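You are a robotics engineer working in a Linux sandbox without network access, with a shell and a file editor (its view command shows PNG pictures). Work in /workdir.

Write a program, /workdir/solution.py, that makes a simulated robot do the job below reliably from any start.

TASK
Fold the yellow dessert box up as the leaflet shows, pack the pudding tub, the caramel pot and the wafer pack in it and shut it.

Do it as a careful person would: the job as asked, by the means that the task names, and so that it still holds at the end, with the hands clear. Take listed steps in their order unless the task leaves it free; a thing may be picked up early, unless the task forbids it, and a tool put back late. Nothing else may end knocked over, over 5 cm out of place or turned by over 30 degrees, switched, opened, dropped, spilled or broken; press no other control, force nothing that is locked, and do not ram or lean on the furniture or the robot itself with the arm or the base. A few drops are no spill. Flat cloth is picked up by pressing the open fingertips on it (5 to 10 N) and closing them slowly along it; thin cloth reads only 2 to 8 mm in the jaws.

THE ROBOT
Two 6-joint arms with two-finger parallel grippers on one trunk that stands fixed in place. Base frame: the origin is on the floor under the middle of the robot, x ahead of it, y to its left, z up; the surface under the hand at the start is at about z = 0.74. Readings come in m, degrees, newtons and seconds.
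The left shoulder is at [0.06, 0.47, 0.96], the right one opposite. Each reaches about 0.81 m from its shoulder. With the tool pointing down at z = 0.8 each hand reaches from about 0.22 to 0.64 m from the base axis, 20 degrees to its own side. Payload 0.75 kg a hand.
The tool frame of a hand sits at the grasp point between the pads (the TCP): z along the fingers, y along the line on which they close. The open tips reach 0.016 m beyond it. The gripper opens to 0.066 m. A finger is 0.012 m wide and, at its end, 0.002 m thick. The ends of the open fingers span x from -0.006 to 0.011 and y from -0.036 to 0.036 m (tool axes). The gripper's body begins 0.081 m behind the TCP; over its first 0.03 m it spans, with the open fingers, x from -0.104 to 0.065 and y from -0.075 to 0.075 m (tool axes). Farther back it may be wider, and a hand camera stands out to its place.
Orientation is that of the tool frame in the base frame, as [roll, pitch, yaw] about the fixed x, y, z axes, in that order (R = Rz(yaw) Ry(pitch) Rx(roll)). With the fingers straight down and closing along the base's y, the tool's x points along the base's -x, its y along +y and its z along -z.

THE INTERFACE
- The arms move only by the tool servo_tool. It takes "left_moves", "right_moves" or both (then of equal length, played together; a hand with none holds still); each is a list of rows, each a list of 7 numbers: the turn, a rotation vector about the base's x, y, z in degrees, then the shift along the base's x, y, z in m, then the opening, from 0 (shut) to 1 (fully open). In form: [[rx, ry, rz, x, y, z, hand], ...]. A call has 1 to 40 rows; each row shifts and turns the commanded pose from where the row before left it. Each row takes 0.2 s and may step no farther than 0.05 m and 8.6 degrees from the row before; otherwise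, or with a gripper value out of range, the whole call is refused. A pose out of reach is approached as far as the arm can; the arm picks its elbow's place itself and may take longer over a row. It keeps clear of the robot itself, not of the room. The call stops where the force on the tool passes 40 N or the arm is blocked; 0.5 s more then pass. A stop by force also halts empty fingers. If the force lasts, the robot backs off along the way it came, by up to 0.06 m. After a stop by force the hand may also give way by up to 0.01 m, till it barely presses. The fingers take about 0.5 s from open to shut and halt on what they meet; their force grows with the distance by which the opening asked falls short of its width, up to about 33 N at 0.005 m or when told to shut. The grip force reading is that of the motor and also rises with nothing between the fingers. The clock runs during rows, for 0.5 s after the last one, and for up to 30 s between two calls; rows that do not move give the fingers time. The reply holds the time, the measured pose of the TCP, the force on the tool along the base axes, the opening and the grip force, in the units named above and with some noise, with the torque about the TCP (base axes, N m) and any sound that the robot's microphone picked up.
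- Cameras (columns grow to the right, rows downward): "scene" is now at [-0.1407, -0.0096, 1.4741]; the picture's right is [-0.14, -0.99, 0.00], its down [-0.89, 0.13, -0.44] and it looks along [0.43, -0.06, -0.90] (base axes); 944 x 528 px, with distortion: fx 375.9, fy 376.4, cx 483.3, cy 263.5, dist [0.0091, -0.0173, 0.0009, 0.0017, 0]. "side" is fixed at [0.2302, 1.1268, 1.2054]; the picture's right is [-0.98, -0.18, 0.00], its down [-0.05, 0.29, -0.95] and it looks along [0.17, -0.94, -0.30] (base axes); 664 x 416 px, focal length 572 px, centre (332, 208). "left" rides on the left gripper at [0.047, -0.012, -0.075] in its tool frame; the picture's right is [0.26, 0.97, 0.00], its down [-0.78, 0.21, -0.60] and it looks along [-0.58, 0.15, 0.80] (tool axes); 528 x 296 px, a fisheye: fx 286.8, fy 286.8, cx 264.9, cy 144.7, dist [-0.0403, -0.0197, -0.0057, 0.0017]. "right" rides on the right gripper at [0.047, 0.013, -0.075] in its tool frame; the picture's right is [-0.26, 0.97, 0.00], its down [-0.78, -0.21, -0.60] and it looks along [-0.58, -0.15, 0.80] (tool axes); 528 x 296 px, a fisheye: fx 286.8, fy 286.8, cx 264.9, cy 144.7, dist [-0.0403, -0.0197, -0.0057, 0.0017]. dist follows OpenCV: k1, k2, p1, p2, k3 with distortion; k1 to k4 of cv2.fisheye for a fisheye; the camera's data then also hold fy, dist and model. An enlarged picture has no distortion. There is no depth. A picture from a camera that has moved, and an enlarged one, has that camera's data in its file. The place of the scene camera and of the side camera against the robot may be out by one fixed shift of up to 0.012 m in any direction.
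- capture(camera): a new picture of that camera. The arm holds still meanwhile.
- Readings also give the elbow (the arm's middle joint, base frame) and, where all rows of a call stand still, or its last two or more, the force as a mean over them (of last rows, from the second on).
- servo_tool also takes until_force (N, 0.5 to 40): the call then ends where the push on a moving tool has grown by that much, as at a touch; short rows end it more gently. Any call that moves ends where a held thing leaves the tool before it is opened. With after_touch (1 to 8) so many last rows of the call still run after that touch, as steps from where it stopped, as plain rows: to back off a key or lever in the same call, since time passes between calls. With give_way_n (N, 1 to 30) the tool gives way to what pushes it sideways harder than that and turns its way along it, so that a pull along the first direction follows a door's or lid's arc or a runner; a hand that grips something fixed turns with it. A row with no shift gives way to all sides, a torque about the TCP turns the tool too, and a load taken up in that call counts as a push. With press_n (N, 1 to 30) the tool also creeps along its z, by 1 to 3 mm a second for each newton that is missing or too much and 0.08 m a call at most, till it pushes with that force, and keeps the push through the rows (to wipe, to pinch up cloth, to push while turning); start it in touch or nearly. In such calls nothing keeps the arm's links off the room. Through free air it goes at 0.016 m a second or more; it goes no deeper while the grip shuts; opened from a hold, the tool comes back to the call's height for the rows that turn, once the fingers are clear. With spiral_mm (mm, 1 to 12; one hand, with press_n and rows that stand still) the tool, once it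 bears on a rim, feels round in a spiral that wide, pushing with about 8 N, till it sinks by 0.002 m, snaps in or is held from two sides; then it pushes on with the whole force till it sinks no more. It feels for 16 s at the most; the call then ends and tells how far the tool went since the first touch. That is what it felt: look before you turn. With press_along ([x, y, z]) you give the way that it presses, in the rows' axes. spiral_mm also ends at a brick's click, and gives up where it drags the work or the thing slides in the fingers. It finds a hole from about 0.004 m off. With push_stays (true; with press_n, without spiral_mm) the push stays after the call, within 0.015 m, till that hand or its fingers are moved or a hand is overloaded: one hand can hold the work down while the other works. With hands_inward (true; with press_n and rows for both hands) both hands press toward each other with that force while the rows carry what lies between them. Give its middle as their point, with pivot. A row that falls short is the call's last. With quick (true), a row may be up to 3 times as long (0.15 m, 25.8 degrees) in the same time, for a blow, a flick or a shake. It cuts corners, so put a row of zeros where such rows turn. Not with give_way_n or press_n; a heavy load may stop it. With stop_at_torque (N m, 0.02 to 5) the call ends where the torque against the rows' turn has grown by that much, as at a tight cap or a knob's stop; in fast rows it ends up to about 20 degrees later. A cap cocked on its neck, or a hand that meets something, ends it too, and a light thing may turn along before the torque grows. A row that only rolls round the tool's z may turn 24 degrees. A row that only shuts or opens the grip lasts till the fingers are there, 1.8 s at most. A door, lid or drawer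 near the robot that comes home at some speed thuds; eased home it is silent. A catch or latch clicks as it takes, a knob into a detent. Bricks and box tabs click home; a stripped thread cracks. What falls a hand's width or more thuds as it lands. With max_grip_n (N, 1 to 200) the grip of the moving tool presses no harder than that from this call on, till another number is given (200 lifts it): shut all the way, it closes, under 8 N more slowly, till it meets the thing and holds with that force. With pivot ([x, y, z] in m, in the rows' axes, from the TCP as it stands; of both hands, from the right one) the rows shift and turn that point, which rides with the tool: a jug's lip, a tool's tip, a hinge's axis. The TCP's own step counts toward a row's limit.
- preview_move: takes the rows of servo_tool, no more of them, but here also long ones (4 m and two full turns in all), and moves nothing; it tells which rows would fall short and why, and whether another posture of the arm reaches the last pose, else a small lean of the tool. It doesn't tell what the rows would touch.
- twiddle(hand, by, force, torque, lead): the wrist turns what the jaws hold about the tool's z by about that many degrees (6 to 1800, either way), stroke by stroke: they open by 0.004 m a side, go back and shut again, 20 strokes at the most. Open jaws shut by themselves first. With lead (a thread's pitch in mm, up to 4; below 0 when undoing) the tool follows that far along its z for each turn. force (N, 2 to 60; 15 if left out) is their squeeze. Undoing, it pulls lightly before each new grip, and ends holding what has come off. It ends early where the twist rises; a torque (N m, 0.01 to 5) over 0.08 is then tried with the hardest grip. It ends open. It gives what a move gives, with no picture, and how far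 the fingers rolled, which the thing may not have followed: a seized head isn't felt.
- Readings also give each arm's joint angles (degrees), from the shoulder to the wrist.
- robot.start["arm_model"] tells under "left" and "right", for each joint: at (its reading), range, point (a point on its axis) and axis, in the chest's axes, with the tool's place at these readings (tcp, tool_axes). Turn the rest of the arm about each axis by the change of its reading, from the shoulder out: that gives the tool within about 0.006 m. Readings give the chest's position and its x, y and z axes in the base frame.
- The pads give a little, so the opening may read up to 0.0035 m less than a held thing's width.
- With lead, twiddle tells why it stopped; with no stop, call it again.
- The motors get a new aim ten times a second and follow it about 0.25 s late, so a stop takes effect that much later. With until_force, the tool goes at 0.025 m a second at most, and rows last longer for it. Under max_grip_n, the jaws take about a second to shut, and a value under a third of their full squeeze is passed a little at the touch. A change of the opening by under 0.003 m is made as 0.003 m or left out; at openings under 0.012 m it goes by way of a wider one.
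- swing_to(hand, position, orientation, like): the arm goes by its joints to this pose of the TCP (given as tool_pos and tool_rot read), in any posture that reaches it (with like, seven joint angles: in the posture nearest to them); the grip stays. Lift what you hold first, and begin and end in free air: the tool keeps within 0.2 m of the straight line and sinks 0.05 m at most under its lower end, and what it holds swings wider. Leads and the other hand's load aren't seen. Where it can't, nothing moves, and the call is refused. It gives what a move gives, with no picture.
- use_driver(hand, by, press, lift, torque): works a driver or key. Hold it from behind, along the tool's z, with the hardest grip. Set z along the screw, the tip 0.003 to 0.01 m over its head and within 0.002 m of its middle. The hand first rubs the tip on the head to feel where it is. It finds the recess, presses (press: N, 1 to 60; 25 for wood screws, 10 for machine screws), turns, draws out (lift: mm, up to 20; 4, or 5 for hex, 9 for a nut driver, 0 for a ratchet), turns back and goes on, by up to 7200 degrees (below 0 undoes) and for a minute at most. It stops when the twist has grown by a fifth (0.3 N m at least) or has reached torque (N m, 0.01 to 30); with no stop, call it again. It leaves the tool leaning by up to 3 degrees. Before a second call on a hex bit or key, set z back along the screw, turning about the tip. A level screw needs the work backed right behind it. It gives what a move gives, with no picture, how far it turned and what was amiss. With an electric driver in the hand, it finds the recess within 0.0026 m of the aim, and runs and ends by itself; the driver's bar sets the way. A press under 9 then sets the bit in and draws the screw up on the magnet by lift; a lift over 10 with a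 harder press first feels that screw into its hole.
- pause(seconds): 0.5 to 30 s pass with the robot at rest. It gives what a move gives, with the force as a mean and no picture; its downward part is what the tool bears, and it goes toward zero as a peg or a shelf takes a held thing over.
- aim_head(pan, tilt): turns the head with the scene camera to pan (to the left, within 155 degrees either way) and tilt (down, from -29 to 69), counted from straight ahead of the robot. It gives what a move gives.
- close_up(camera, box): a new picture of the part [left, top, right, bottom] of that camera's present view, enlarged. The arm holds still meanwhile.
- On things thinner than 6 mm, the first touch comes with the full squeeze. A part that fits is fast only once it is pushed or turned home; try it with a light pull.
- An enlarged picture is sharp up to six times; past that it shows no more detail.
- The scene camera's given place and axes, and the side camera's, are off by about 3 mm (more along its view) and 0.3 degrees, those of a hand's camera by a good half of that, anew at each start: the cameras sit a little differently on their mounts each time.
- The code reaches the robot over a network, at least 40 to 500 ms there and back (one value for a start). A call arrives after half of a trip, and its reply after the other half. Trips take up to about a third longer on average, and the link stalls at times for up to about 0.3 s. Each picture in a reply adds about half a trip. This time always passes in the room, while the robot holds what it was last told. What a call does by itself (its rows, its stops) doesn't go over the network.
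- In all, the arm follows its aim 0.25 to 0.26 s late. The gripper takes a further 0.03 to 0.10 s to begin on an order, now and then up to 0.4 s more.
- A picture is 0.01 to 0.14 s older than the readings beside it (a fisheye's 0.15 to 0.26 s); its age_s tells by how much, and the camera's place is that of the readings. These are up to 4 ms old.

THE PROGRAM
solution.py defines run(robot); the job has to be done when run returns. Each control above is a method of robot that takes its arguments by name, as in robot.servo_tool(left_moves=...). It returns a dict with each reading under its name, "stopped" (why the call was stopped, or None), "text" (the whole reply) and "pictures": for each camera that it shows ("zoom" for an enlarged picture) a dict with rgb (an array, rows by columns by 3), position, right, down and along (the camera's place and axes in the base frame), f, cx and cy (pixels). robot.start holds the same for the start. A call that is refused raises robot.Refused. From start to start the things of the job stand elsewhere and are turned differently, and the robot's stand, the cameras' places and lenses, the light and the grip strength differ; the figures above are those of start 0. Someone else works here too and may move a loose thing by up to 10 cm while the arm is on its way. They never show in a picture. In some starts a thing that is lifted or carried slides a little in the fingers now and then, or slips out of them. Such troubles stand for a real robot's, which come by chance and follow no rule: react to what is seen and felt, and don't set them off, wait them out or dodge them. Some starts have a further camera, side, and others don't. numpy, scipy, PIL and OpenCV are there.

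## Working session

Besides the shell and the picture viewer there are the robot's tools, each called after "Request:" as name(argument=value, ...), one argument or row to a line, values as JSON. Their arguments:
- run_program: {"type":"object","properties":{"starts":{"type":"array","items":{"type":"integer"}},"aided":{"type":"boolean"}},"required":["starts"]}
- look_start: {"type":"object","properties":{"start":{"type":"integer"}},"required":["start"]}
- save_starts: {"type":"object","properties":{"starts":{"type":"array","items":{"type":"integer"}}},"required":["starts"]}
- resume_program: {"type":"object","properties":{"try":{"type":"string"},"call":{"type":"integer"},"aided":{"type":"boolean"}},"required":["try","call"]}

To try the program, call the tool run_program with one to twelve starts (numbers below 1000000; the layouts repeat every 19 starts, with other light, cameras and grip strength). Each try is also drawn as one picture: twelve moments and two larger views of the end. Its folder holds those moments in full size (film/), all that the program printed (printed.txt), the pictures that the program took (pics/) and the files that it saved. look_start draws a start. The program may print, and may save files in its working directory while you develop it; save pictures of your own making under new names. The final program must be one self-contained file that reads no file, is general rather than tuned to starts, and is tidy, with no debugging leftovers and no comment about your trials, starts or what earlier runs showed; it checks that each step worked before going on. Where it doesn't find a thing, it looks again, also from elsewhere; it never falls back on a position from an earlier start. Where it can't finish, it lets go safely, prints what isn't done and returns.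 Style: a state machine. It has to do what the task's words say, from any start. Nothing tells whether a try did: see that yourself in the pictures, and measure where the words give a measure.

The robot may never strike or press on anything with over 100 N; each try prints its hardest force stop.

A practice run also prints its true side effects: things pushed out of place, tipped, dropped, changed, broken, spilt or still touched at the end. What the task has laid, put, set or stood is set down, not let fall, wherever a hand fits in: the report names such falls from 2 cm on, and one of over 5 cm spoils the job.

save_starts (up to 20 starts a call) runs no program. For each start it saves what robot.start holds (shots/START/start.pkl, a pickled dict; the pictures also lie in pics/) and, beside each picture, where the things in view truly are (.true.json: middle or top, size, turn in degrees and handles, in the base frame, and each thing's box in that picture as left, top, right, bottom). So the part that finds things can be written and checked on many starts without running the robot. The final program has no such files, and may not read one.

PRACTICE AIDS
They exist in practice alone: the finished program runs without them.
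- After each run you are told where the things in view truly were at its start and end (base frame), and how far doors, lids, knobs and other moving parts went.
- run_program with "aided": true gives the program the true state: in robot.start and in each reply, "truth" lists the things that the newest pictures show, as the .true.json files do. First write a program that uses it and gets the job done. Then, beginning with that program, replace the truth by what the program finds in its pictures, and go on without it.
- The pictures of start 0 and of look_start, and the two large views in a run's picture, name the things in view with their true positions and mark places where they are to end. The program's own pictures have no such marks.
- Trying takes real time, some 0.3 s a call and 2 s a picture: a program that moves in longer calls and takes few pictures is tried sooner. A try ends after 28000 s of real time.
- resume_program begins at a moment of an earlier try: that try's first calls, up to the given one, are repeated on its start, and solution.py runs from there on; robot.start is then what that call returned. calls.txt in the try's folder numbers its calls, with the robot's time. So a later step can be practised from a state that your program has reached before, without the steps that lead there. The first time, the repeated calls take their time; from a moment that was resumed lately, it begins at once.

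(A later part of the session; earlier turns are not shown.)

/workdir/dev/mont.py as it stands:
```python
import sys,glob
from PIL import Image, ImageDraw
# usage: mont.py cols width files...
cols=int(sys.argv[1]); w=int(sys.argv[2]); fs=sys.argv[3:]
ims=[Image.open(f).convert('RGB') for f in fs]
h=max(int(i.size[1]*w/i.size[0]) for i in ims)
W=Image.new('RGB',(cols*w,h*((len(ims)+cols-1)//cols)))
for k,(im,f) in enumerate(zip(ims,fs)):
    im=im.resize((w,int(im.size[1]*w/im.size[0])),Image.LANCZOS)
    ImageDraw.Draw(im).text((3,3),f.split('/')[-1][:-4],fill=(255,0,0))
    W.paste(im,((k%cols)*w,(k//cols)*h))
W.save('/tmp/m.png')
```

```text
truly, at the start (base frame, m): yellow dessert box middle [0.44, -0.095, 0.757], turned -180.0 degrees; pudding tub middle [0.313, 0.216, 0.772], turned -112.0 degrees; yellow dessert box inside top [0.44, -0.097, 0.759], turned -180.0 degrees; caramel pot middle [0.404, 0.122, 0.772], turned 0.0 degrees; wafer pack middle [0.429, 0.258, 0.772], turned -105.0 degrees; yellow dessert box right side middle [0.324, -0.096, 0.757], turned to 0.0 degrees (shut 90.0, open 0.0); yellow dessert box right front ear middle [0.324, -0.003, 0.757], turned to -0.0 degrees (shut 90.0, open 0.0); yellow dessert box front wall middle [0.44, -0.004, 0.757], turned to -0.0 degrees (shut 90.0, open 0.0); white prep board middle [0.44, -0.097, 0.748], turned -90.0 degrees; yellow dessert box wall top middle [0.44, 0.023, 0.757], turned to -0.0 degrees (shut 90.0, open 0.0); yellow dessert box right back ear middle [0.325, -0.186, 0.757], turned to 0.0 degrees (shut 90.0, open 0.0); yellow dessert box inner wall middle [0.439, 0.05, 0.757], turned to 0.0 degrees (shut 90.0, open 0.0); yellow dessert box back wall middle [0.441, -0.186, 0.757], turned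 to -0.0 degrees (shut 90.0, open 0.0); yellow dessert box left side middle [0.556, -0.095, 0.757], turned to 0.0 degrees (shut 90.0, open 0.0); yellow dessert box right lid wing middle [0.336, -0.275, 0.757], turned to 0.0 degrees (shut 90.0, open 0.0); yellow dessert box left front ear middle [0.555, -0.002, 0.757], turned to -0.0 degrees (shut 90.0, open 0.0)
truly, at the end (base frame, m): yellow dessert box middle [0.387, 0.011, 0.757], turned -178.0 degrees; pudding tub middle [0.337, 0.004, 0.775], turned -111.0 degrees; yellow dessert box inside top [0.387, 0.009, 0.759], turned -178.0 degrees; caramel pot middle [0.385, -0.018, 0.775], turned 1.0 degrees; wafer pack middle [0.434, -0.002, 0.775], turned -88.0 degrees; yellow dessert box wall top middle [0.385, 0.075, 0.806], turned to 88.8 degrees (shut 90.0, open 0.0); yellow dessert box right front ear middle [0.323, 0.073, 0.782], turned to 89.6 degrees (shut 90.0, open 0.0); yellow dessert box front wall middle [0.385, 0.078, 0.782], turned to 89.4 degrees (shut 90.0, open 0.0); yellow dessert box inner wall middle [0.385, 0.071, 0.782], turned to 90.4 degrees (shut 90.0, open 0.0); yellow dessert box lid flap middle [0.385, 0.066, 0.782], turned to 85.5 degrees (shut 90.0, open 0.0); white prep board middle [0.44, -0.096, 0.748], turned -90.0 degrees; yellow dessert box left front ear middle [0.447, 0.076, 0.782], turned to 89.6 degrees (shut 90.0, open 0.0); yellow dessert box right back ear middle [0.324, -0.054, 0.782], turned to 89.5 degrees (shut 90.0, open 0.0); yellow dessert box back wall middle [0.389, -0.057, 0.782], turned to 87.5 degrees (shut 90.0, open 0.0)
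truly, parts that move: yellow dessert box right side turns from 90 (shut) to 0 (open) degrees: 0 at the start, 0 to 145.8 on the way, 89.7 at the end; yellow dessert box right front ear turns from 90 (shut) to 0 (open) degrees: -0 at the start, -25 to 140.5 on the way, 89.6 at the end; yellow dessert box front wall turns from 90 (shut) to 0 (open) degrees: -0 at the start, -0 to 90.6 on the way, 89.4 at the end; yellow dessert box wall top turns from 90 (shut) to 0 (open) degrees: -0 at the start, -0 to 96.4 on the way, 88.8 at the end; yellow dessert box right back ear turns from 90 (shut) to 0 (open) degrees: 0 at the start, -25 to 170.5 on the way, 89.5 at the end; yellow dessert box inner wall turns from 90 (shut) to 0 (open) degrees: 0 at the start, 0 to 108.8 on the way, 90.4 at the end; yellow dessert box back wall turns from 90 (shut) to 0 (open) degrees: -0 at the start, -3.3 to 90.7 on the way, 87.5 at the end; yellow dessert box left side turns from 90 (shut) to 0 (open) degrees: 0 at the start, 0 to 143.4 on the way, 89.7 at the end
The box is folded, packed and shut.

start 218: the program ran to its end; ended at 1034 s after 441 calls; force stops 0; side effects: none; picture: runs/109_start218/film.png
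truly, at the start (base frame, m): yellow dessert box middle [0.4, -0.078, 0.757], turned 180.0 degrees; pudding tub middle [0.28, 0.188, 0.772], turned 103.0 degrees; yellow dessert box inside top [0.4, -0.08, 0.759], turned 180.0 degrees; caramel pot middle [0.554, 0.21, 0.772], turned -40.0 degrees; wafer pack middle [0.472, 0.264, 0.772], turned -11.0 degrees; yellow dessert box right side middle [0.284, -0.078, 0.757], turned to 0.0 degrees (shut 90.0, open 0.0); yellow dessert box inner wall middle [0.4, 0.067, 0.757], turned to 0.0 degrees (shut 90.0, open 0.0); yellow dessert box right back ear middle [0.285, -0.169, 0.757], turned to 0.0 degrees (shut 90.0, open 0.0); yellow dessert box back wall middle [0.4, -0.169, 0.757], turned to -0.0 degrees (shut 90.0, open 0.0); white prep board middle [0.4, -0.08, 0.748], turned -90.0 degrees; yellow dessert box wall top middle [0.4, 0.04, 0.757], turned to -0.0 degrees (shut 90.0, open 0.0); yellow dessert box right front ear middle [0.284, 0.014, 0.757], turned to -0.0 degrees (shut 90.0, open 0.0); yellow dessert box front wall middle [0.4, 0.012, 0.757], turned to -0.0 degrees (shut 90.0, open 0.0); yellow dessert box right lid wing middle [0.295, -0.257, 0.757], turned to 0.0 degrees (shut 90.0, open 0.0); yellow dessert box lid middle [0.4, -0.255, 0.757], turned to 0.0 degrees (shut 90.0, open 0.0); yellow dessert box left side middle [0.516, -0.078, 0.757], turned to 0.0 degrees (shut 90.0, open 0.0)
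truly, at the end (base frame, m): yellow dessert box middle [0.391, 0.003, 0.757], turned -178.0 degrees; pudding tub middle [0.341, -0.001, 0.775], turned 102.0 degrees; yellow dessert box inside top [0.391, 0.001, 0.759], turned -178.0 degrees; caramel pot middle [0.391, -0.021, 0.775], turned -38.0 degrees; wafer pack middle [0.437, -0.003, 0.775], turned 95.0 degrees; yellow dessert box wall top middle [0.389, 0.066, 0.806], turned to 83.7 degrees (shut 90.0, open 0.0); yellow dessert box right front ear middle [0.327, 0.064, 0.782], turned to 89.6 degrees (shut 90.0, open 0.0); yellow dessert box front wall middle [0.389, 0.07, 0.782], turned to 89.4 degrees (shut 90.0, open 0.0); yellow dessert box right back ear middle [0.329, -0.063, 0.782], turned to 89.4 degrees (shut 90.0, open 0.0); yellow dessert box back wall middle [0.393, -0.065, 0.782], turned to 87.5 degrees (shut 90.0, open 0.0); yellow dessert box inner wall middle [0.389, 0.062, 0.783], turned to 95.4 degrees (shut 90.0, open 0.0); white prep board middle [0.4, -0.079, 0.748], turned -90.0 degrees; yellow dessert box lid flap middle [0.39, 0.058, 0.783], turned to 86.0 degrees (shut 90.0, open 0.0); yellow dessert box left front ear middle [0.452, 0.068, 0.782], turned to 89.6 degrees (shut 90.0, open 0.0)
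truly, parts that move: yellow dessert box right side turns from 90 (shut) to 0 (open) degrees: 0 at the start, 0 to 146.2 on the way, 89.8 at the end; yellow dessert box inner wall turns from 90 (shut) to 0 (open) degrees: 0 at the start, 0 to 109.2 on the way, 95.4 at the end; yellow dessert box right back ear turns from 90 (shut) to 0 (open) degrees: 0 at the start, -26.2 to 168.3 on the way, 89.4 at the end; yellow dessert box back wall turns from 90 (shut) to 0 (open) degrees: -0 at the start, -3.5 to 90.7 on the way, 87.5 at the end; yellow dessert box wall top turns from 90 (shut) to 0 (open) degrees: -0 at the start, -0 to 96.7 on the way, 83.7 at the end; yellow dessert box right front ear turns from 90 (shut) to 0 (open) degrees: -0 at the start, -26.2 to 141.3 on the way, 89.6 at the end; yellow dessert box front wall turns from 90 (shut) to 0 (open) degrees: -0 at the start, -0 to 90.9 on the way, 89.4 at the end; yellow dessert box right lid wing turns from 90 (shut) to 0 (open) degrees: 0 at the start, 0 to 172 on the way, 92.2 at the end
The box is folded, packed and shut.

start 219: the program ran to its end; ended at 1180 s after 505 calls; force stops 0; side effects: gb wafers broken; picture: runs/109_start219/film.png
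truly, at the start (base frame, m): yellow dessert box middle [0.432, -0.169, 0.757], turned -179.0 degrees; pudding tub middle [0.414, 0.085, 0.772], turned 38.0 degrees; yellow dessert box inside top [0.432, -0.171, 0.759], turned -179.0 degrees; caramel pot middle [0.585, 0.138, 0.772], turned -140.0 degrees; wafer pack middle [0.466, 0.186, 0.772], turned 133.0 degrees; yellow dessert box right side middle [0.316, -0.171, 0.757], turned to 0.0 degrees (shut 90.0, open 0.0); yellow dessert box right back ear middle [0.317, -0.261, 0.757], turned to 0.0 degrees (shut 90.0, open 0.0); yellow dessert box right front ear middle [0.315, -0.078, 0.757], turned to -0.0 degrees (shut 90.0, open 0.0); yellow dessert box back wall middle [0.433, -0.26, 0.757], turned to -0.0 degrees (shut 90.0, open 0.0); yellow dessert box inner wall middle [0.43, -0.024, 0.757], turned to 0.0 degrees (shut 90.0, open 0.0); white prep board middle [0.432, -0.171, 0.748], turned -89.0 degrees; yellow dessert box right lid wing middle [0.329, -0.35, 0.757], turned to 0.0 degrees (shut 90.0, open 0.0); yellow dessert box front wall middle [0.431, -0.079, 0.757], turned to -0.0 degrees (shut 90.0, open 0.0); yellow dessert box wall top middle [0.431, -0.051, 0.757], turned to -0.0 degrees (shut 90.0, open 0.0); yellow dessert box lid middle [0.434, -0.346, 0.757], turned to 0.0 degrees (shut 90.0, open 0.0); yellow dessert box left side middle [0.547, -0.168, 0.757], turned to 0.0 degrees (shut 90.0, open 0.0)
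truly, at the end (base frame, m): yellow dessert box middle [0.395, 0.005, 0.757], turned -178.0 degrees; pudding tub middle [0.344, -0.001, 0.775], turned 41.0 degrees; yellow dessert box inside top [0.395, 0.003, 0.759], turned -178.0 degrees; caramel pot middle [0.393, -0.021, 0.775], turned -139.0 degrees; wafer pack middle [0.438, 0.001, 0.773], turned 93.0 degrees; white prep board middle [0.432, -0.17, 0.748], turned -89.0 degrees; yellow dessert box wall top middle [0.393, 0.069, 0.806], turned to 82.7 degrees (shut 90.0, open 0.0); yellow dessert box right front ear middle [0.33, 0.066, 0.782], turned to 89.6 degrees (shut 90.0, open 0.0); yellow dessert box front wall middle [0.393, 0.072, 0.782], turned to 89.4 degrees (shut 90.0, open 0.0); yellow dessert box right back ear middle [0.332, -0.06, 0.782], turned to 89.7 degrees (shut 90.0, open 0.0); yellow dessert box inner wall middle [0.393, 0.065, 0.783], turned to 96.4 degrees (shut 90.0, open 0.0); yellow dessert box back wall middle [0.397, -0.062, 0.782], turned to 87.5 degrees (shut 90.0, open 0.0); yellow dessert box lid flap middle [0.393, 0.06, 0.781], turned to 85.2 degrees (shut 90.0, open 0.0); yellow dessert box left front ear middle [0.455, 0.071, 0.782], turned to 89.6 degrees (shut 90.0, open 0.0)
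truly, parts that move: yellow dessert box right side turns from 90 (shut) to 0 (open) degrees: 0 at the start, -0.1 to 145.9 on the way, 89.8 at the end; yellow dessert box right back ear turns from 90 (shut) to 0 (open) degrees: 0 at the start, -25.6 to 170.7 on the way, 89.7 at the end; yellow dessert box right front ear turns from 90 (shut) to 0 (open) degrees: -0 at the start, -25.7 to 141.2 on the way, 89.6 at the end; yellow dessert box back wall turns from 90 (shut) to 0 (open) degrees: -0 at the start, -3.4 to 90.7 on the way, 87.5 at the end; yellow dessert box inner wall turns from 90 (shut) to 0 (open) degrees: 0 at the start, 0 to 109 on the way, 96.4 at the end; yellow dessert box right lid wing turns from 90 (shut) to 0 (open) degrees: 0 at the start, -0.4 to 172 on the way, 93.4 at the end; yellow dessert box front wall turns from 90 (shut) to 0 (open) degrees: -0 at the start, -0.1 to 90.8 on the way, 89.4 at the end; yellow dessert box wall top turns from 90 (shut) to 0 (open) degrees: -0 at the start, -0 to 96.2 on the way, 82.7 at the end
clear_space: the fingers missed the wafer pack
The box is folded, packed and shut.

start 220: the program ran to its end; ended at 1193 s after 468 calls; force stops 0; side effects: none; picture: runs/109_start220/film.png
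truly, at the start (base frame, m): yellow dessert box middle [0.4, -0.128, 0.757], turned -180.0 degrees; pudding tub middle [0.362, 0.103, 0.772], turned 132.0 degrees; yellow dessert box inside top [0.4, -0.13, 0.759], turned -180.0 degrees; caramel pot middle [0.455, 0.245, 0.772], turned 68.0 degrees; wafer pack middle [0.348, 0.205, 0.772], turned 177.0 degrees; yellow dessert box front wall middle [0.4, -0.037, 0.757], turned to -0.0 degrees (shut 90.0, open 0.0); white prep board middle [0.4, -0.13, 0.748], turned -90.0 degrees; yellow dessert box wall top middle [0.4, -0.01, 0.757], turned to -0.0 degrees (shut 90.0, open 0.0); yellow dessert box inner wall middle [0.4, 0.017, 0.757], turned to 0.0 degrees (shut 90.0, open 0.0); yellow dessert box right side middle [0.284, -0.128, 0.757], turned to 0.0 degrees (shut 90.0, open 0.0); yellow dessert box back wall middle [0.4, -0.219, 0.757], turned to -0.0 degrees (shut 90.0, open 0.0); yellow dessert box left side middle [0.516, -0.128, 0.757], turned to 0.0 degrees (shut 90.0, open 0.0); yellow dessert box right front ear middle [0.284, -0.036, 0.757], turned to -0.0 degrees (shut 90.0, open 0.0); yellow dessert box left front ear middle [0.516, -0.036, 0.757], turned to -0.0 degrees (shut 90.0, open 0.0); yellow dessert box right back ear middle [0.285, -0.218, 0.757], turned to 0.0 degrees (shut 90.0, open 0.0); yellow dessert box left back ear middle [0.516, -0.218, 0.757], turned to 0.0 degrees (shut 90.0, open 0.0)
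truly, at the end (base frame, m): yellow dessert box middle [0.398, 0.011, 0.757], turned -178.0 degrees; pudding tub middle [0.349, 0.006, 0.775], turned 134.0 degrees; yellow dessert box inside top [0.398, 0.009, 0.759], turned -178.0 degrees; caramel pot middle [0.398, -0.015, 0.775], turned 71.0 degrees; wafer pack middle [0.444, -0.002, 0.775], turned -86.0 degrees; white prep board middle [0.4, -0.129, 0.748], turned -90.0 degrees; yellow dessert box wall top middle [0.396, 0.074, 0.806], turned to 87.6 degrees (shut 90.0, open 0.0); yellow dessert box right front ear middle [0.334, 0.072, 0.782], turned to 89.6 degrees (shut 90.0, open 0.0); yellow dessert box front wall middle [0.396, 0.078, 0.782], turned to 89.4 degrees (shut 90.0, open 0.0); yellow dessert box inner wall middle [0.396, 0.071, 0.782], turned to 91.5 degrees (shut 90.0, open 0.0); yellow dessert box lid flap middle [0.396, 0.066, 0.78], turned to 84.6 degrees (shut 90.0, open 0.0); yellow dessert box right back ear middle [0.335, -0.054, 0.782], turned to 90.3 degrees (shut 90.0, open 0.0); yellow dessert box left front ear middle [0.459, 0.076, 0.782], turned to 89.6 degrees (shut 90.0, open 0.0); yellow dessert box back wall middle [0.4, -0.057, 0.782], turned to 87.6 degrees (shut 90.0, open 0.0)
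truly, parts that move: yellow dessert box front wall turns from 90 (shut) to 0 (open) degrees: -0 at the start, -0 to 91 on the way, 89.4 at the end; yellow dessert box wall top turns from 90 (shut) to 0 (open) degrees: -0 at the start, -0 to 96.7 on the way, 87.6 at the end; yellow dessert box inner wall turns from 90 (shut) to 0 (open) degrees: 0 at the start, 0 to 109.8 on the way, 91.5 at the end; yellow dessert box right side turns from 90 (shut) to 0 (open) degrees: 0 at the start, 0 to 147.1 on the way, 89.8 at the end; yellow dessert box back wall turns from 90 (shut) to 0 (open) degrees: -0 at the start, -3.4 to 90.7 on the way, 87.6 at the end; yellow dessert box left side turns from 90 (shut) to 0 (open) degrees: 0 at the start, 0 to 144.9 on the way, 89.8 at the end; yellow dessert box right front ear turns from 90 (shut) to 0 (open) degrees: -0 at the start, -28 to 142.6 on the way, 89.6 at the end; yellow dessert box left front ear turns from 90 (shut) to 0 (open) degrees: -0 at the start, -22.2 to 138.9 on the way, 89.6 at the end
The box is folded, packed and shut.
```

```bash
cd /workdir/dev; md5sum ../solution.py final_v7.txt; ls ../runs/109_start219; ls ../runs/109_start219/pics | grep png | sed -n 20,48p | tr '\n' ' '; echo; sed -n 40,125p ../runs/109_start219/calls.txt | tr '\n' ';' | sed 's/ s servo_tool//g'
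```

```text
d83ad0ad5a66d6809fd5b8b5f710c4fe  ../solution.py
d83ad0ad5a66d6809fd5b8b5f710c4fe  final_v7.txt
calls.txt
film
film.png
pics
printed.txt
solution.py
044_right.png 046_right.png 049_right.png 051_scene.png 052_zoom.png 053_zoom.png 056_left.png 070_zoom.png 071_zoom.png 073_left.png 091_zoom.png 092_zoom.png 095_left.png 115_zoom.png 116_zoom.png 119_left.png 139_zoom.png 140_zoom.png 147_zoom.png 148_zoom.png 149_zoom.png 152_left.png 154_left.png 156_left.png 158_left.png 161_left.png 163_left.png 165_left.png 167_left.png 
40 94.3 s capture;41 95.4 s close_up;42 95.9 s close_up;43 101.0;44 101.1 s capture;45 102.3;46 103.3;47 105.2;48 106.2;49 107.2;50 108.2;51 114.7;52 117.9;53 119.7;54 123.2;55 123.3 s close_up;56 123.8 s close_up;57 128.7;58 128.8 s capture;59 130.0;60 131.0;61 132.0;62 133.1;63 134.9;64 135.9;65 139.6;66 141.4;67 142.4;68 143.4;69 145.3;70 148.4;71 150.2;72 153.8;73 154.0 s close_up;74 154.5 s close_up;75 160.2;76 160.4 s capture;77 161.6;78 162.6;79 163.6;80 164.6;81 166.2;82 167.3;83 171.3;84 174.0;85 175.0;86 176.1;87 177.1;88 178.9;89 179.9;90 181.0;91 184.0;92 185.9;93 188.7;94 188.8 s close_up;95 189.3 s close_up;96 195.0;97 195.1 s capture;98 196.2;99 197.3;100 198.3;101 199.4;102 201.1;103 202.1;104 205.0;105 208.6;106 209.7;107 210.7;108 211.7;109 214.2;110 215.2;111 216.2;112 219.7;113 221.5;114 226.2;115 226.3 s close_up;116 226.9 s close_up;117 230.5;118 232.1;119 234.6;120 236.7;121 239.7;122 239.9 s close_up;123 240.4 s close_up;124 241.1 s close_up;125 248.8;
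```

```bash
cd /workdir; ls runs/109_start219; cat runs/109_start219/printed.txt; sed -n 35,70p runs/109_start219/calls.txt | cut -c1-260; ls runs/109_start219/pics | sed -n 90,160p | tr '\n' ' '
```

```text
calls.txt
film
film.png
pics
printed.txt
solution.py
clear_space: the fingers missed the wafer pack
The box is folded, packed and shut.
35 84.9 s servo_tool
36 85.0 s capture
37 89.7 s servo_tool
38 89.8 s capture
39 93.0 s servo_tool
40 94.3 s capture
41 95.4 s close_up
42 95.9 s close_up
43 101.0 s servo_tool
44 101.1 s capture
45 102.3 s servo_tool
46 103.3 s servo_tool
47 105.2 s servo_tool
48 106.2 s servo_tool
49 107.2 s servo_tool
50 108.2 s servo_tool
51 114.7 s servo_tool
52 117.9 s servo_tool
53 119.7 s servo_tool
54 123.2 s servo_tool
55 123.3 s close_up
56 123.8 s close_up
57 128.7 s servo_tool
58 128.8 s capture
59 130.0 s servo_tool
60 131.0 s servo_tool
61 132.0 s servo_tool
62 133.1 s servo_tool
63 134.9 s servo_tool
64 135.9 s servo_tool
65 139.6 s servo_tool
66 141.4 s servo_tool
67 142.4 s servo_tool
68 143.4 s servo_tool
69 145.3 s servo_tool
70 148.4 s servo_tool
161_left.png 163_left.json 163_left.png 165_left.json 165_left.png 167_left.json 167_left.png 171_right.json 171_right.png 173_right.json 173_right.png 176_right.json 176_right.png 178_right.json 178_right.png 180_right.json 180_right.png 182_right.json 182_right.png 185_right.json 185_right.png 187_right.json 187_right.png 189_scene.json 189_scene.png 190_zoom.json 190_zoom.png 203_zoom.json 203_zoom.png 221_zoom.json 221_zoom.png 236_zoom.json 236_zoom.png 253_zoom.json 253_zoom.png 262_zoom.json 262_zoom.png 263_zoom.json 263_zoom.png 264_zoom.json 264_zoom.png 270_zoom.json 270_zoom.png 271_zoom.json 271_zoom.png 288_zoom.json 288_zoom.png 289_zoom.json 289_zoom.png 296_zoom.json 296_zoom.png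 308_zoom.json 308_zoom.png 309_zoom.json 309_zoom.png 332_zoom.json 332_zoom.png 341_zoom.json 341_zoom.png 347_zoom.json 347_zoom.png 365_zoom.json 365_zoom.png 378_zoom.json 378_zoom.png 388_zoom.json 388_zoom.png 401_zoom.json 401_zoom.png 414_zoom.json 414_zoom.png 
```

```bash
cd /workdir/dev; wc -l core.py model.py vision.py eyes.py act.py carry.py job.py; cat carry.py
```

```text
   345 core.py
   137 model.py
   419 vision.py
   126 eyes.py
   399 act.py
   204 carry.py
   364 job.py
  1994 total


# ---- Carrying ----

# The places in the tray (u, v) in the order of packing. They leave the front of the tray free for the flap to swing into.
# To keep the fingers off what is there already, the hand is twisted by some degrees, or the last mm are slid from the front.
Slot = collections.namedtuple('Slot', 'middle twist slide')
SLOTS = {'pudding tub': Slot((-51, -4), 0, 0), 'caramel pot': Slot((-2, -24), -25, 0), 'wafer pack': Slot((47, -10), 0, 16)}


def slot_pose(name, box, flip=1):
    """Where a thing is set down in the tray, and the tool's axes for that."""
    slot = SLOTS[name]
    R = leaning(box.along(0, flip), box.along(-1, 0), 8) if GOODS[name].round else leaning(box.along(-flip, 0), box.along(0, 1), 10)
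    return box.at(slot.middle[0], slot.middle[1] + slot.slide, 3), turn(Z, slot.twist) @ R


def hand_points(gap):
    """Points on the fingers and on the body of a hand, in its tool frame."""
    fingers = [(0.0025 + x * min(0.0055 + 0.34 * d, 0.027), s * (gap / 2 + y * min(0.002 + 0.37 * d, 0.021)), 0.016 - d)
               for d in np.arange(0, 0.09, 0.006) for x in (-1, -0.5, 0, 0.5, 1) for y in (0, 1) for s in (-1, 1)]
    blocks = (((-0.03, 0.035), (-0.075, 0.075), (-0.102, -0.081)), ((-0.104, -0.03), (-0.024, 0.024), (-0.15, -0.095)),
              ((0.035, 0.065), (-0.03, 0.03), (-0.1, -0.066)))
    body = [p for block in blocks for p in itertools.product(*(np.linspace(a, b, int((b - a) / 0.012) + 2) for a, b in block))]
    return np.array(fingers + body)


class Transfer:
    """Moving one of the three things with the left hand."""

    def __init__(self, rig, name, place=None):
        self.rig, self.arm, self.name = rig, rig.left, name
        self.solid, self.place = GOODS[name], place or rig.goods[name]
        others = [GOODS[other].surface(place) for other, place in rig.goods.items() if other != name]
        self.obstacles = np.vstack([rig.box.surface(), *others])
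        self.tree = cKDTree(self.obstacles)
        stance, self.lift = self.solid.stance(self.place.lying)
        self.righting = turn(Z, self.place.yaw) @ stance.T @ turn(Z, -self.place.yaw)
        self.hands = {gap: hand_points(gap) for gap in (min(self.solid.width + more, FULL_GAP) for more in (0.026, 0.014))}
        self.grip_point = tip() - 0.006 * Z * self.place.lying
        self.grip_height = self.solid.height / 2 if self.place.lying else 0.009

    def taking(self, R, foot=None, **more):
        foot = self.place.foot if foot is None else foot
        return at(foot + (self.lift if self.place.lying else self.grip_height) * Z, R, self.grip_point, **more)

    def putting(self, R, foot, **more):
        return at(foot + self.grip_height * Z, R, self.grip_point, **more)

    def clearance(self, pose, gap):
        """How far, up to 0.012 m, the hand keeps from the box and the other things; 0 if it meets the board or the robot."""
        points = self.hands[gap] @ pose['R'].T + pose['p']
        ground = np.where(points[:, 0] < 0.205, 0.845, self.rig.floor(points, 0.006))
        return min(self.tree.query(points[points[:, 2] > ground + 0.012], distance_upper_bound=0.012)[0].min(), 0.012,
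                   0.012 * ((points[:, 2] - ground).min() > 0.002))

    def joints(self, pose, near=None):
        """The joint angles for a pose if it is well within reach, else None."""
        chain = self.arm.chain
        if chain.slack(pose['p'], pose['R']) < 0.008:
            return None
        q, miss = chain.posture(pose['p'], pose['R']) if near is None else chain.solve(pose['p'], pose['R'], near, 100)
        return q if miss < 1e-4 and abs(q[5]) < 2.9 and abs(q[3]) < 1.6 and 0.35 < q[4] < 2.1 else None

    def grasps(self, choices):
        """Of the choices (cost, tool axes, anything), those that the hand has room and reach for, the best first."""
        choices = [(cost + 600 * max(0.04 - self.arm.chain.slack(**self.taking(R)), 0), R, more) for cost, R, more in choices]
        rated = [(cost + 4000 * (0.012 - room) + 500 * (FULL_GAP - gap), R, gap, more) for cost, R, more in choices for gap in self.hands
                 if (room := self.clearance(self.taking(R), gap)) > 0.004]
        for _, R, gap, more in sorted(rated, key=lambda r: r[0]):
            if (q := self.joints(self.taking(R))) is not None:
                yield R, gap, q, more

    def spots(self):
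        """Free places on the board or the table beyond the room that the folding takes, the nearest first."""
        rig, radius = self.rig, self.solid.radius
        spots = level_grid(np.arange(0.29, 0.56, 0.01), np.arange(rig.room() + radius + 0.012, 0.42, 0.01), 0).reshape(-1, 3)
        spots[:, 2], local = rig.floor(spots), rig.on_board(spots)
        outside = (np.abs(local) - BOARD_HALF).max(1)
        firm = (outside < -radius - 0.005) | ((local[:, 1] > BOARD_HALF[1] + 0.055) & (np.abs(local[:, 0]) < BOARD_HALF[0] - 0.02))
        free = cKDTree(self.obstacles[:, :2]).query(spots[:, :2])[0]
        brink = rig.table_end - local[:, 1]
        cost = np.linalg.norm(spots - self.place.foot, axis=1) + 0.03 * (outside > 0)
        cost += 3 * np.maximum(radius + 0.04 - free, 0) + 10 * np.maximum(radius + 0.02 - brink, 0)
        good = firm & (brink > 0.033) & (free > radius + 0.02)
        return spots[good][cost[good].argsort()]

    def ways_aside(self):
        """Ways to stand the thing on a free spot: the tool's axes and gap to take it with, the spot, and the axes there."""
        yaw, choices = self.place.yaw, []
        for closing in range(0, 360, 15) if self.solid.round and not self.place.lying else (yaw + 90, yaw - 90):
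            for lean in (45, 38, 52) if self.place.lying else (0, 12, -12, 24, -24, 34, -34, 45, -45):
                towards = turn(Z, yaw if self.place.lying else closing + 90) @ X
                choices.append((abs(lean - 45 * self.place.lying), leaning(turn(Z, closing) @ X, towards, lean), None))
        spots = self.spots()
        for R, gap, q, _ in itertools.islice(self.grasps(choices), 6):
            for spot, swivel in itertools.product(np.vstack([spots[:5], spots[5:150:5]]), (0, -30, 30, -60, 60, -90, 90)):
                end = self.putting(turn(Z, swivel) @ self.righting @ R, spot)
                if self.clearance(end, min(self.hands)) > 0.01 and self.joints(end, q) is not None:
                    yield R, gap, spot, end['R']

    def way_in(self, box):
        """The best such way to stand the thing in its place in a tray, or None."""
        choices = []
        for flip in 1, -1:
            foot, R = slot_pose(self.name, box, flip)
            if not self.place.lying and self.joints(self.putting(R, foot)) is not None:
                swivels = range(-90, 91, 15) if self.solid.round else [(self.place.yaw - box.yaw) % 180 + k for k in (-270, -90, 90)]
                choices += [(abs(swivel) / 10 + 3 * (flip < 0), turn(Z, swivel) @ R, R) for swivel in swivels if abs(swivel) < 150]
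        return next(((R, gap, foot, R_end) for R, gap, q, R_end in self.grasps(choices)
                     if self.joints(self.putting(R_end, foot), q) is not None), None)

    def after(self, R, _, foot, R_end):
        """How the thing stands at the end of a way."""
        return self.place._replace(foot=foot, lying=False, yaw=self.place.yaw + np.degrees(log_rot(R_end @ R.T)[2]))

    def set_aside(self):
        """Stand the thing on a free spot, at best on one from which it can be packed; False if there is no way to."""
        ways, tray = list(itertools.islice(self.ways_aside(), 60)), self.rig.packing_station()
        if ways:
            self.move(*next((way for way in ways if Transfer(self.rig, self.name, self.after(*way)).way_in(tray)), ways[0]))
        return bool(ways)

    def pack(self):
        """Stand the thing in its place in the tray; False if there is no way to."""
        if way := self.way_in(self.rig.box):
            self.move(*way, self.rig.box.along(0, -SLOTS[self.name].slide / 1000))
        return bool(way)

    def move(self, R, gap, foot, R_end, slide=0 * Z):
        """Take the thing, stand it at a place and slide it on; or put it back if the way there is barred."""
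        arm = self.arm
        self.take(R, gap)
        origin, R = self.place.foot, arm.R
        try:
            self.carry(origin, foot, R_end)
        except Setback:
            if self.holds():
                self.carry(arm.p + arm.R @ self.grip_point - self.grip_height * Z, origin, R)
            raise
        else:
            if slide.any():
                self.slide(slide)
        finally:
            self.release(-0.03 * arm.R[:, 2])
        self.rig.goods[self.name] = self.after(R, gap, foot + slide, R_end)

    def holds(self):
        return self.solid.width - 0.013 < self.rig.gap(self.arm) < self.solid.width + 0.004

    def take(self, R, gap):
        """Look once more from just above the thing, and take it by its sides."""
        rig, arm = self.rig, self.arm
        over = self.height_near(self.place.foot, self.place.foot[2] + self.lift + self.solid.radius) - self.place.foot[2] + 0.015
        rig.go(arm, self.taking(R, self.place.foot + over * Z + 0.012 * R[:, 0], gap=FULL_GAP), height=0.12, wait=4)
        seen = rig.find_again(rig.hand_picture(arm), self.name, 0.012, 0.42)
        if not seen or np.linalg.norm(seen.foot - self.place.foot) > 0.012:
            del rig.goods[self.name]
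            raise Setback(f'the {self.name} is no longer where it was')
        if not self.solid.round:
            R = turn(Z, (seen.yaw - self.place.yaw + 90) % 180 - 90) @ R
        self.place = seen
        rig.move(arm, self.taking(R, seen.foot + (over - 0.012) * Z, gap=gap))
        rig.settle(arm)
        rig.move(arm, self.taking(R), step=0.012)
        rig.settle(arm, within=0.0015)
        self.grip()

    def height_near(self, point, least):
        """The top of what stands round a place."""
        near = np.linalg.norm((self.obstacles - point)[:, :2], axis=1) < self.solid.radius + 0.035
        return self.obstacles[near, 2].max(initial=least)

    def carry(self, start, end, R_end):
        """Carry the thing low, but so high over what stands in the way that it may slip a little, and set it down."""
        rig, arm, R = self.rig, self.arm, self.arm.R
        if not self.holds():
            raise Setback(f'the fingers missed the {self.name}')
        shares, swivel = np.linspace(0, 1, int(np.linalg.norm(end - start) / 0.02) + 2), log_rot(R_end @ R.T)
        feet = start + shares[:, None] * (end - start)
        heights = [self.height_near(foot, rig.floor(foot, 0.06) - 0.01) + (0.04 if self.place.lying else 0.03) for foot in feet]
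        feet[:, 2] = [max(heights[max(i - 1, 0):i + 2]) for i in range(len(feet))]
        rig.move(arm, *[self.putting(exp_rot(swivel * t) @ R, foot) for t, foot in zip(shares, feet)], step=0.022)
        rig.settle(arm)
        rig.move(arm, self.putting(R_end, end - 0.001 * Z), step=0.01, wait=1)
        rig.settle(arm, within=0.002, tries=2)

    def slide(self, way):
        """Take the thing anew by its trailing end and slide it over the floor, till the fingers are back where they were."""
        rig, arm = self.rig, self.arm
        self.release(-way)
        rig.settle(arm, within=0.002, tries=2)
        self.grip()
        rig.move(arm, dict(p=arm.p + way), step=0.004, wait=1)
        rig.settle(arm, within=0.002, tries=2)

    def grip(self):
        self.rig.move(self.arm, dict(gap=0, rows=1), wait=4, max_grip_n=5)
        self.arm.load = self.name

    def release(self, way):
        """Open the fingers a little and move them some way."""
        self.arm.load = None
        self.rig.move(self.arm, dict(gap=self.solid.width + 0.009, rows=1), dict(rows=4), dict(p=self.arm.p + way, step=0.012))
```

```bash
cd /workdir/dev; ls ../runs/109_start219/pics | head -60 | grep png | tr '\n' ' '; P=../runs/109_start219/pics; python mont.py 2 700 $P/052_zoom.png $P/053_zoom.png $P/056_left.png $P/073_left.png $P/070_zoom.png $P/071_zoom.png
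```

```text
000_left.png 000_right.png 000_scene.png 000_side.png 005_scene.png 006_zoom.png 009_left.png 011_left.png 014_left.png 016_left.png 019_left.png 021_left.png 024_left.png 026_left.png 031_right.png 034_right.png 036_right.png 039_right.png 041_right.png 044_right.png 046_right.png 049_right.png 051_scene.png 052_zoom.png 053_zoom.png 056_left.png 070_zoom.png 071_zoom.png 073_left.png 091_zoom.png 
```

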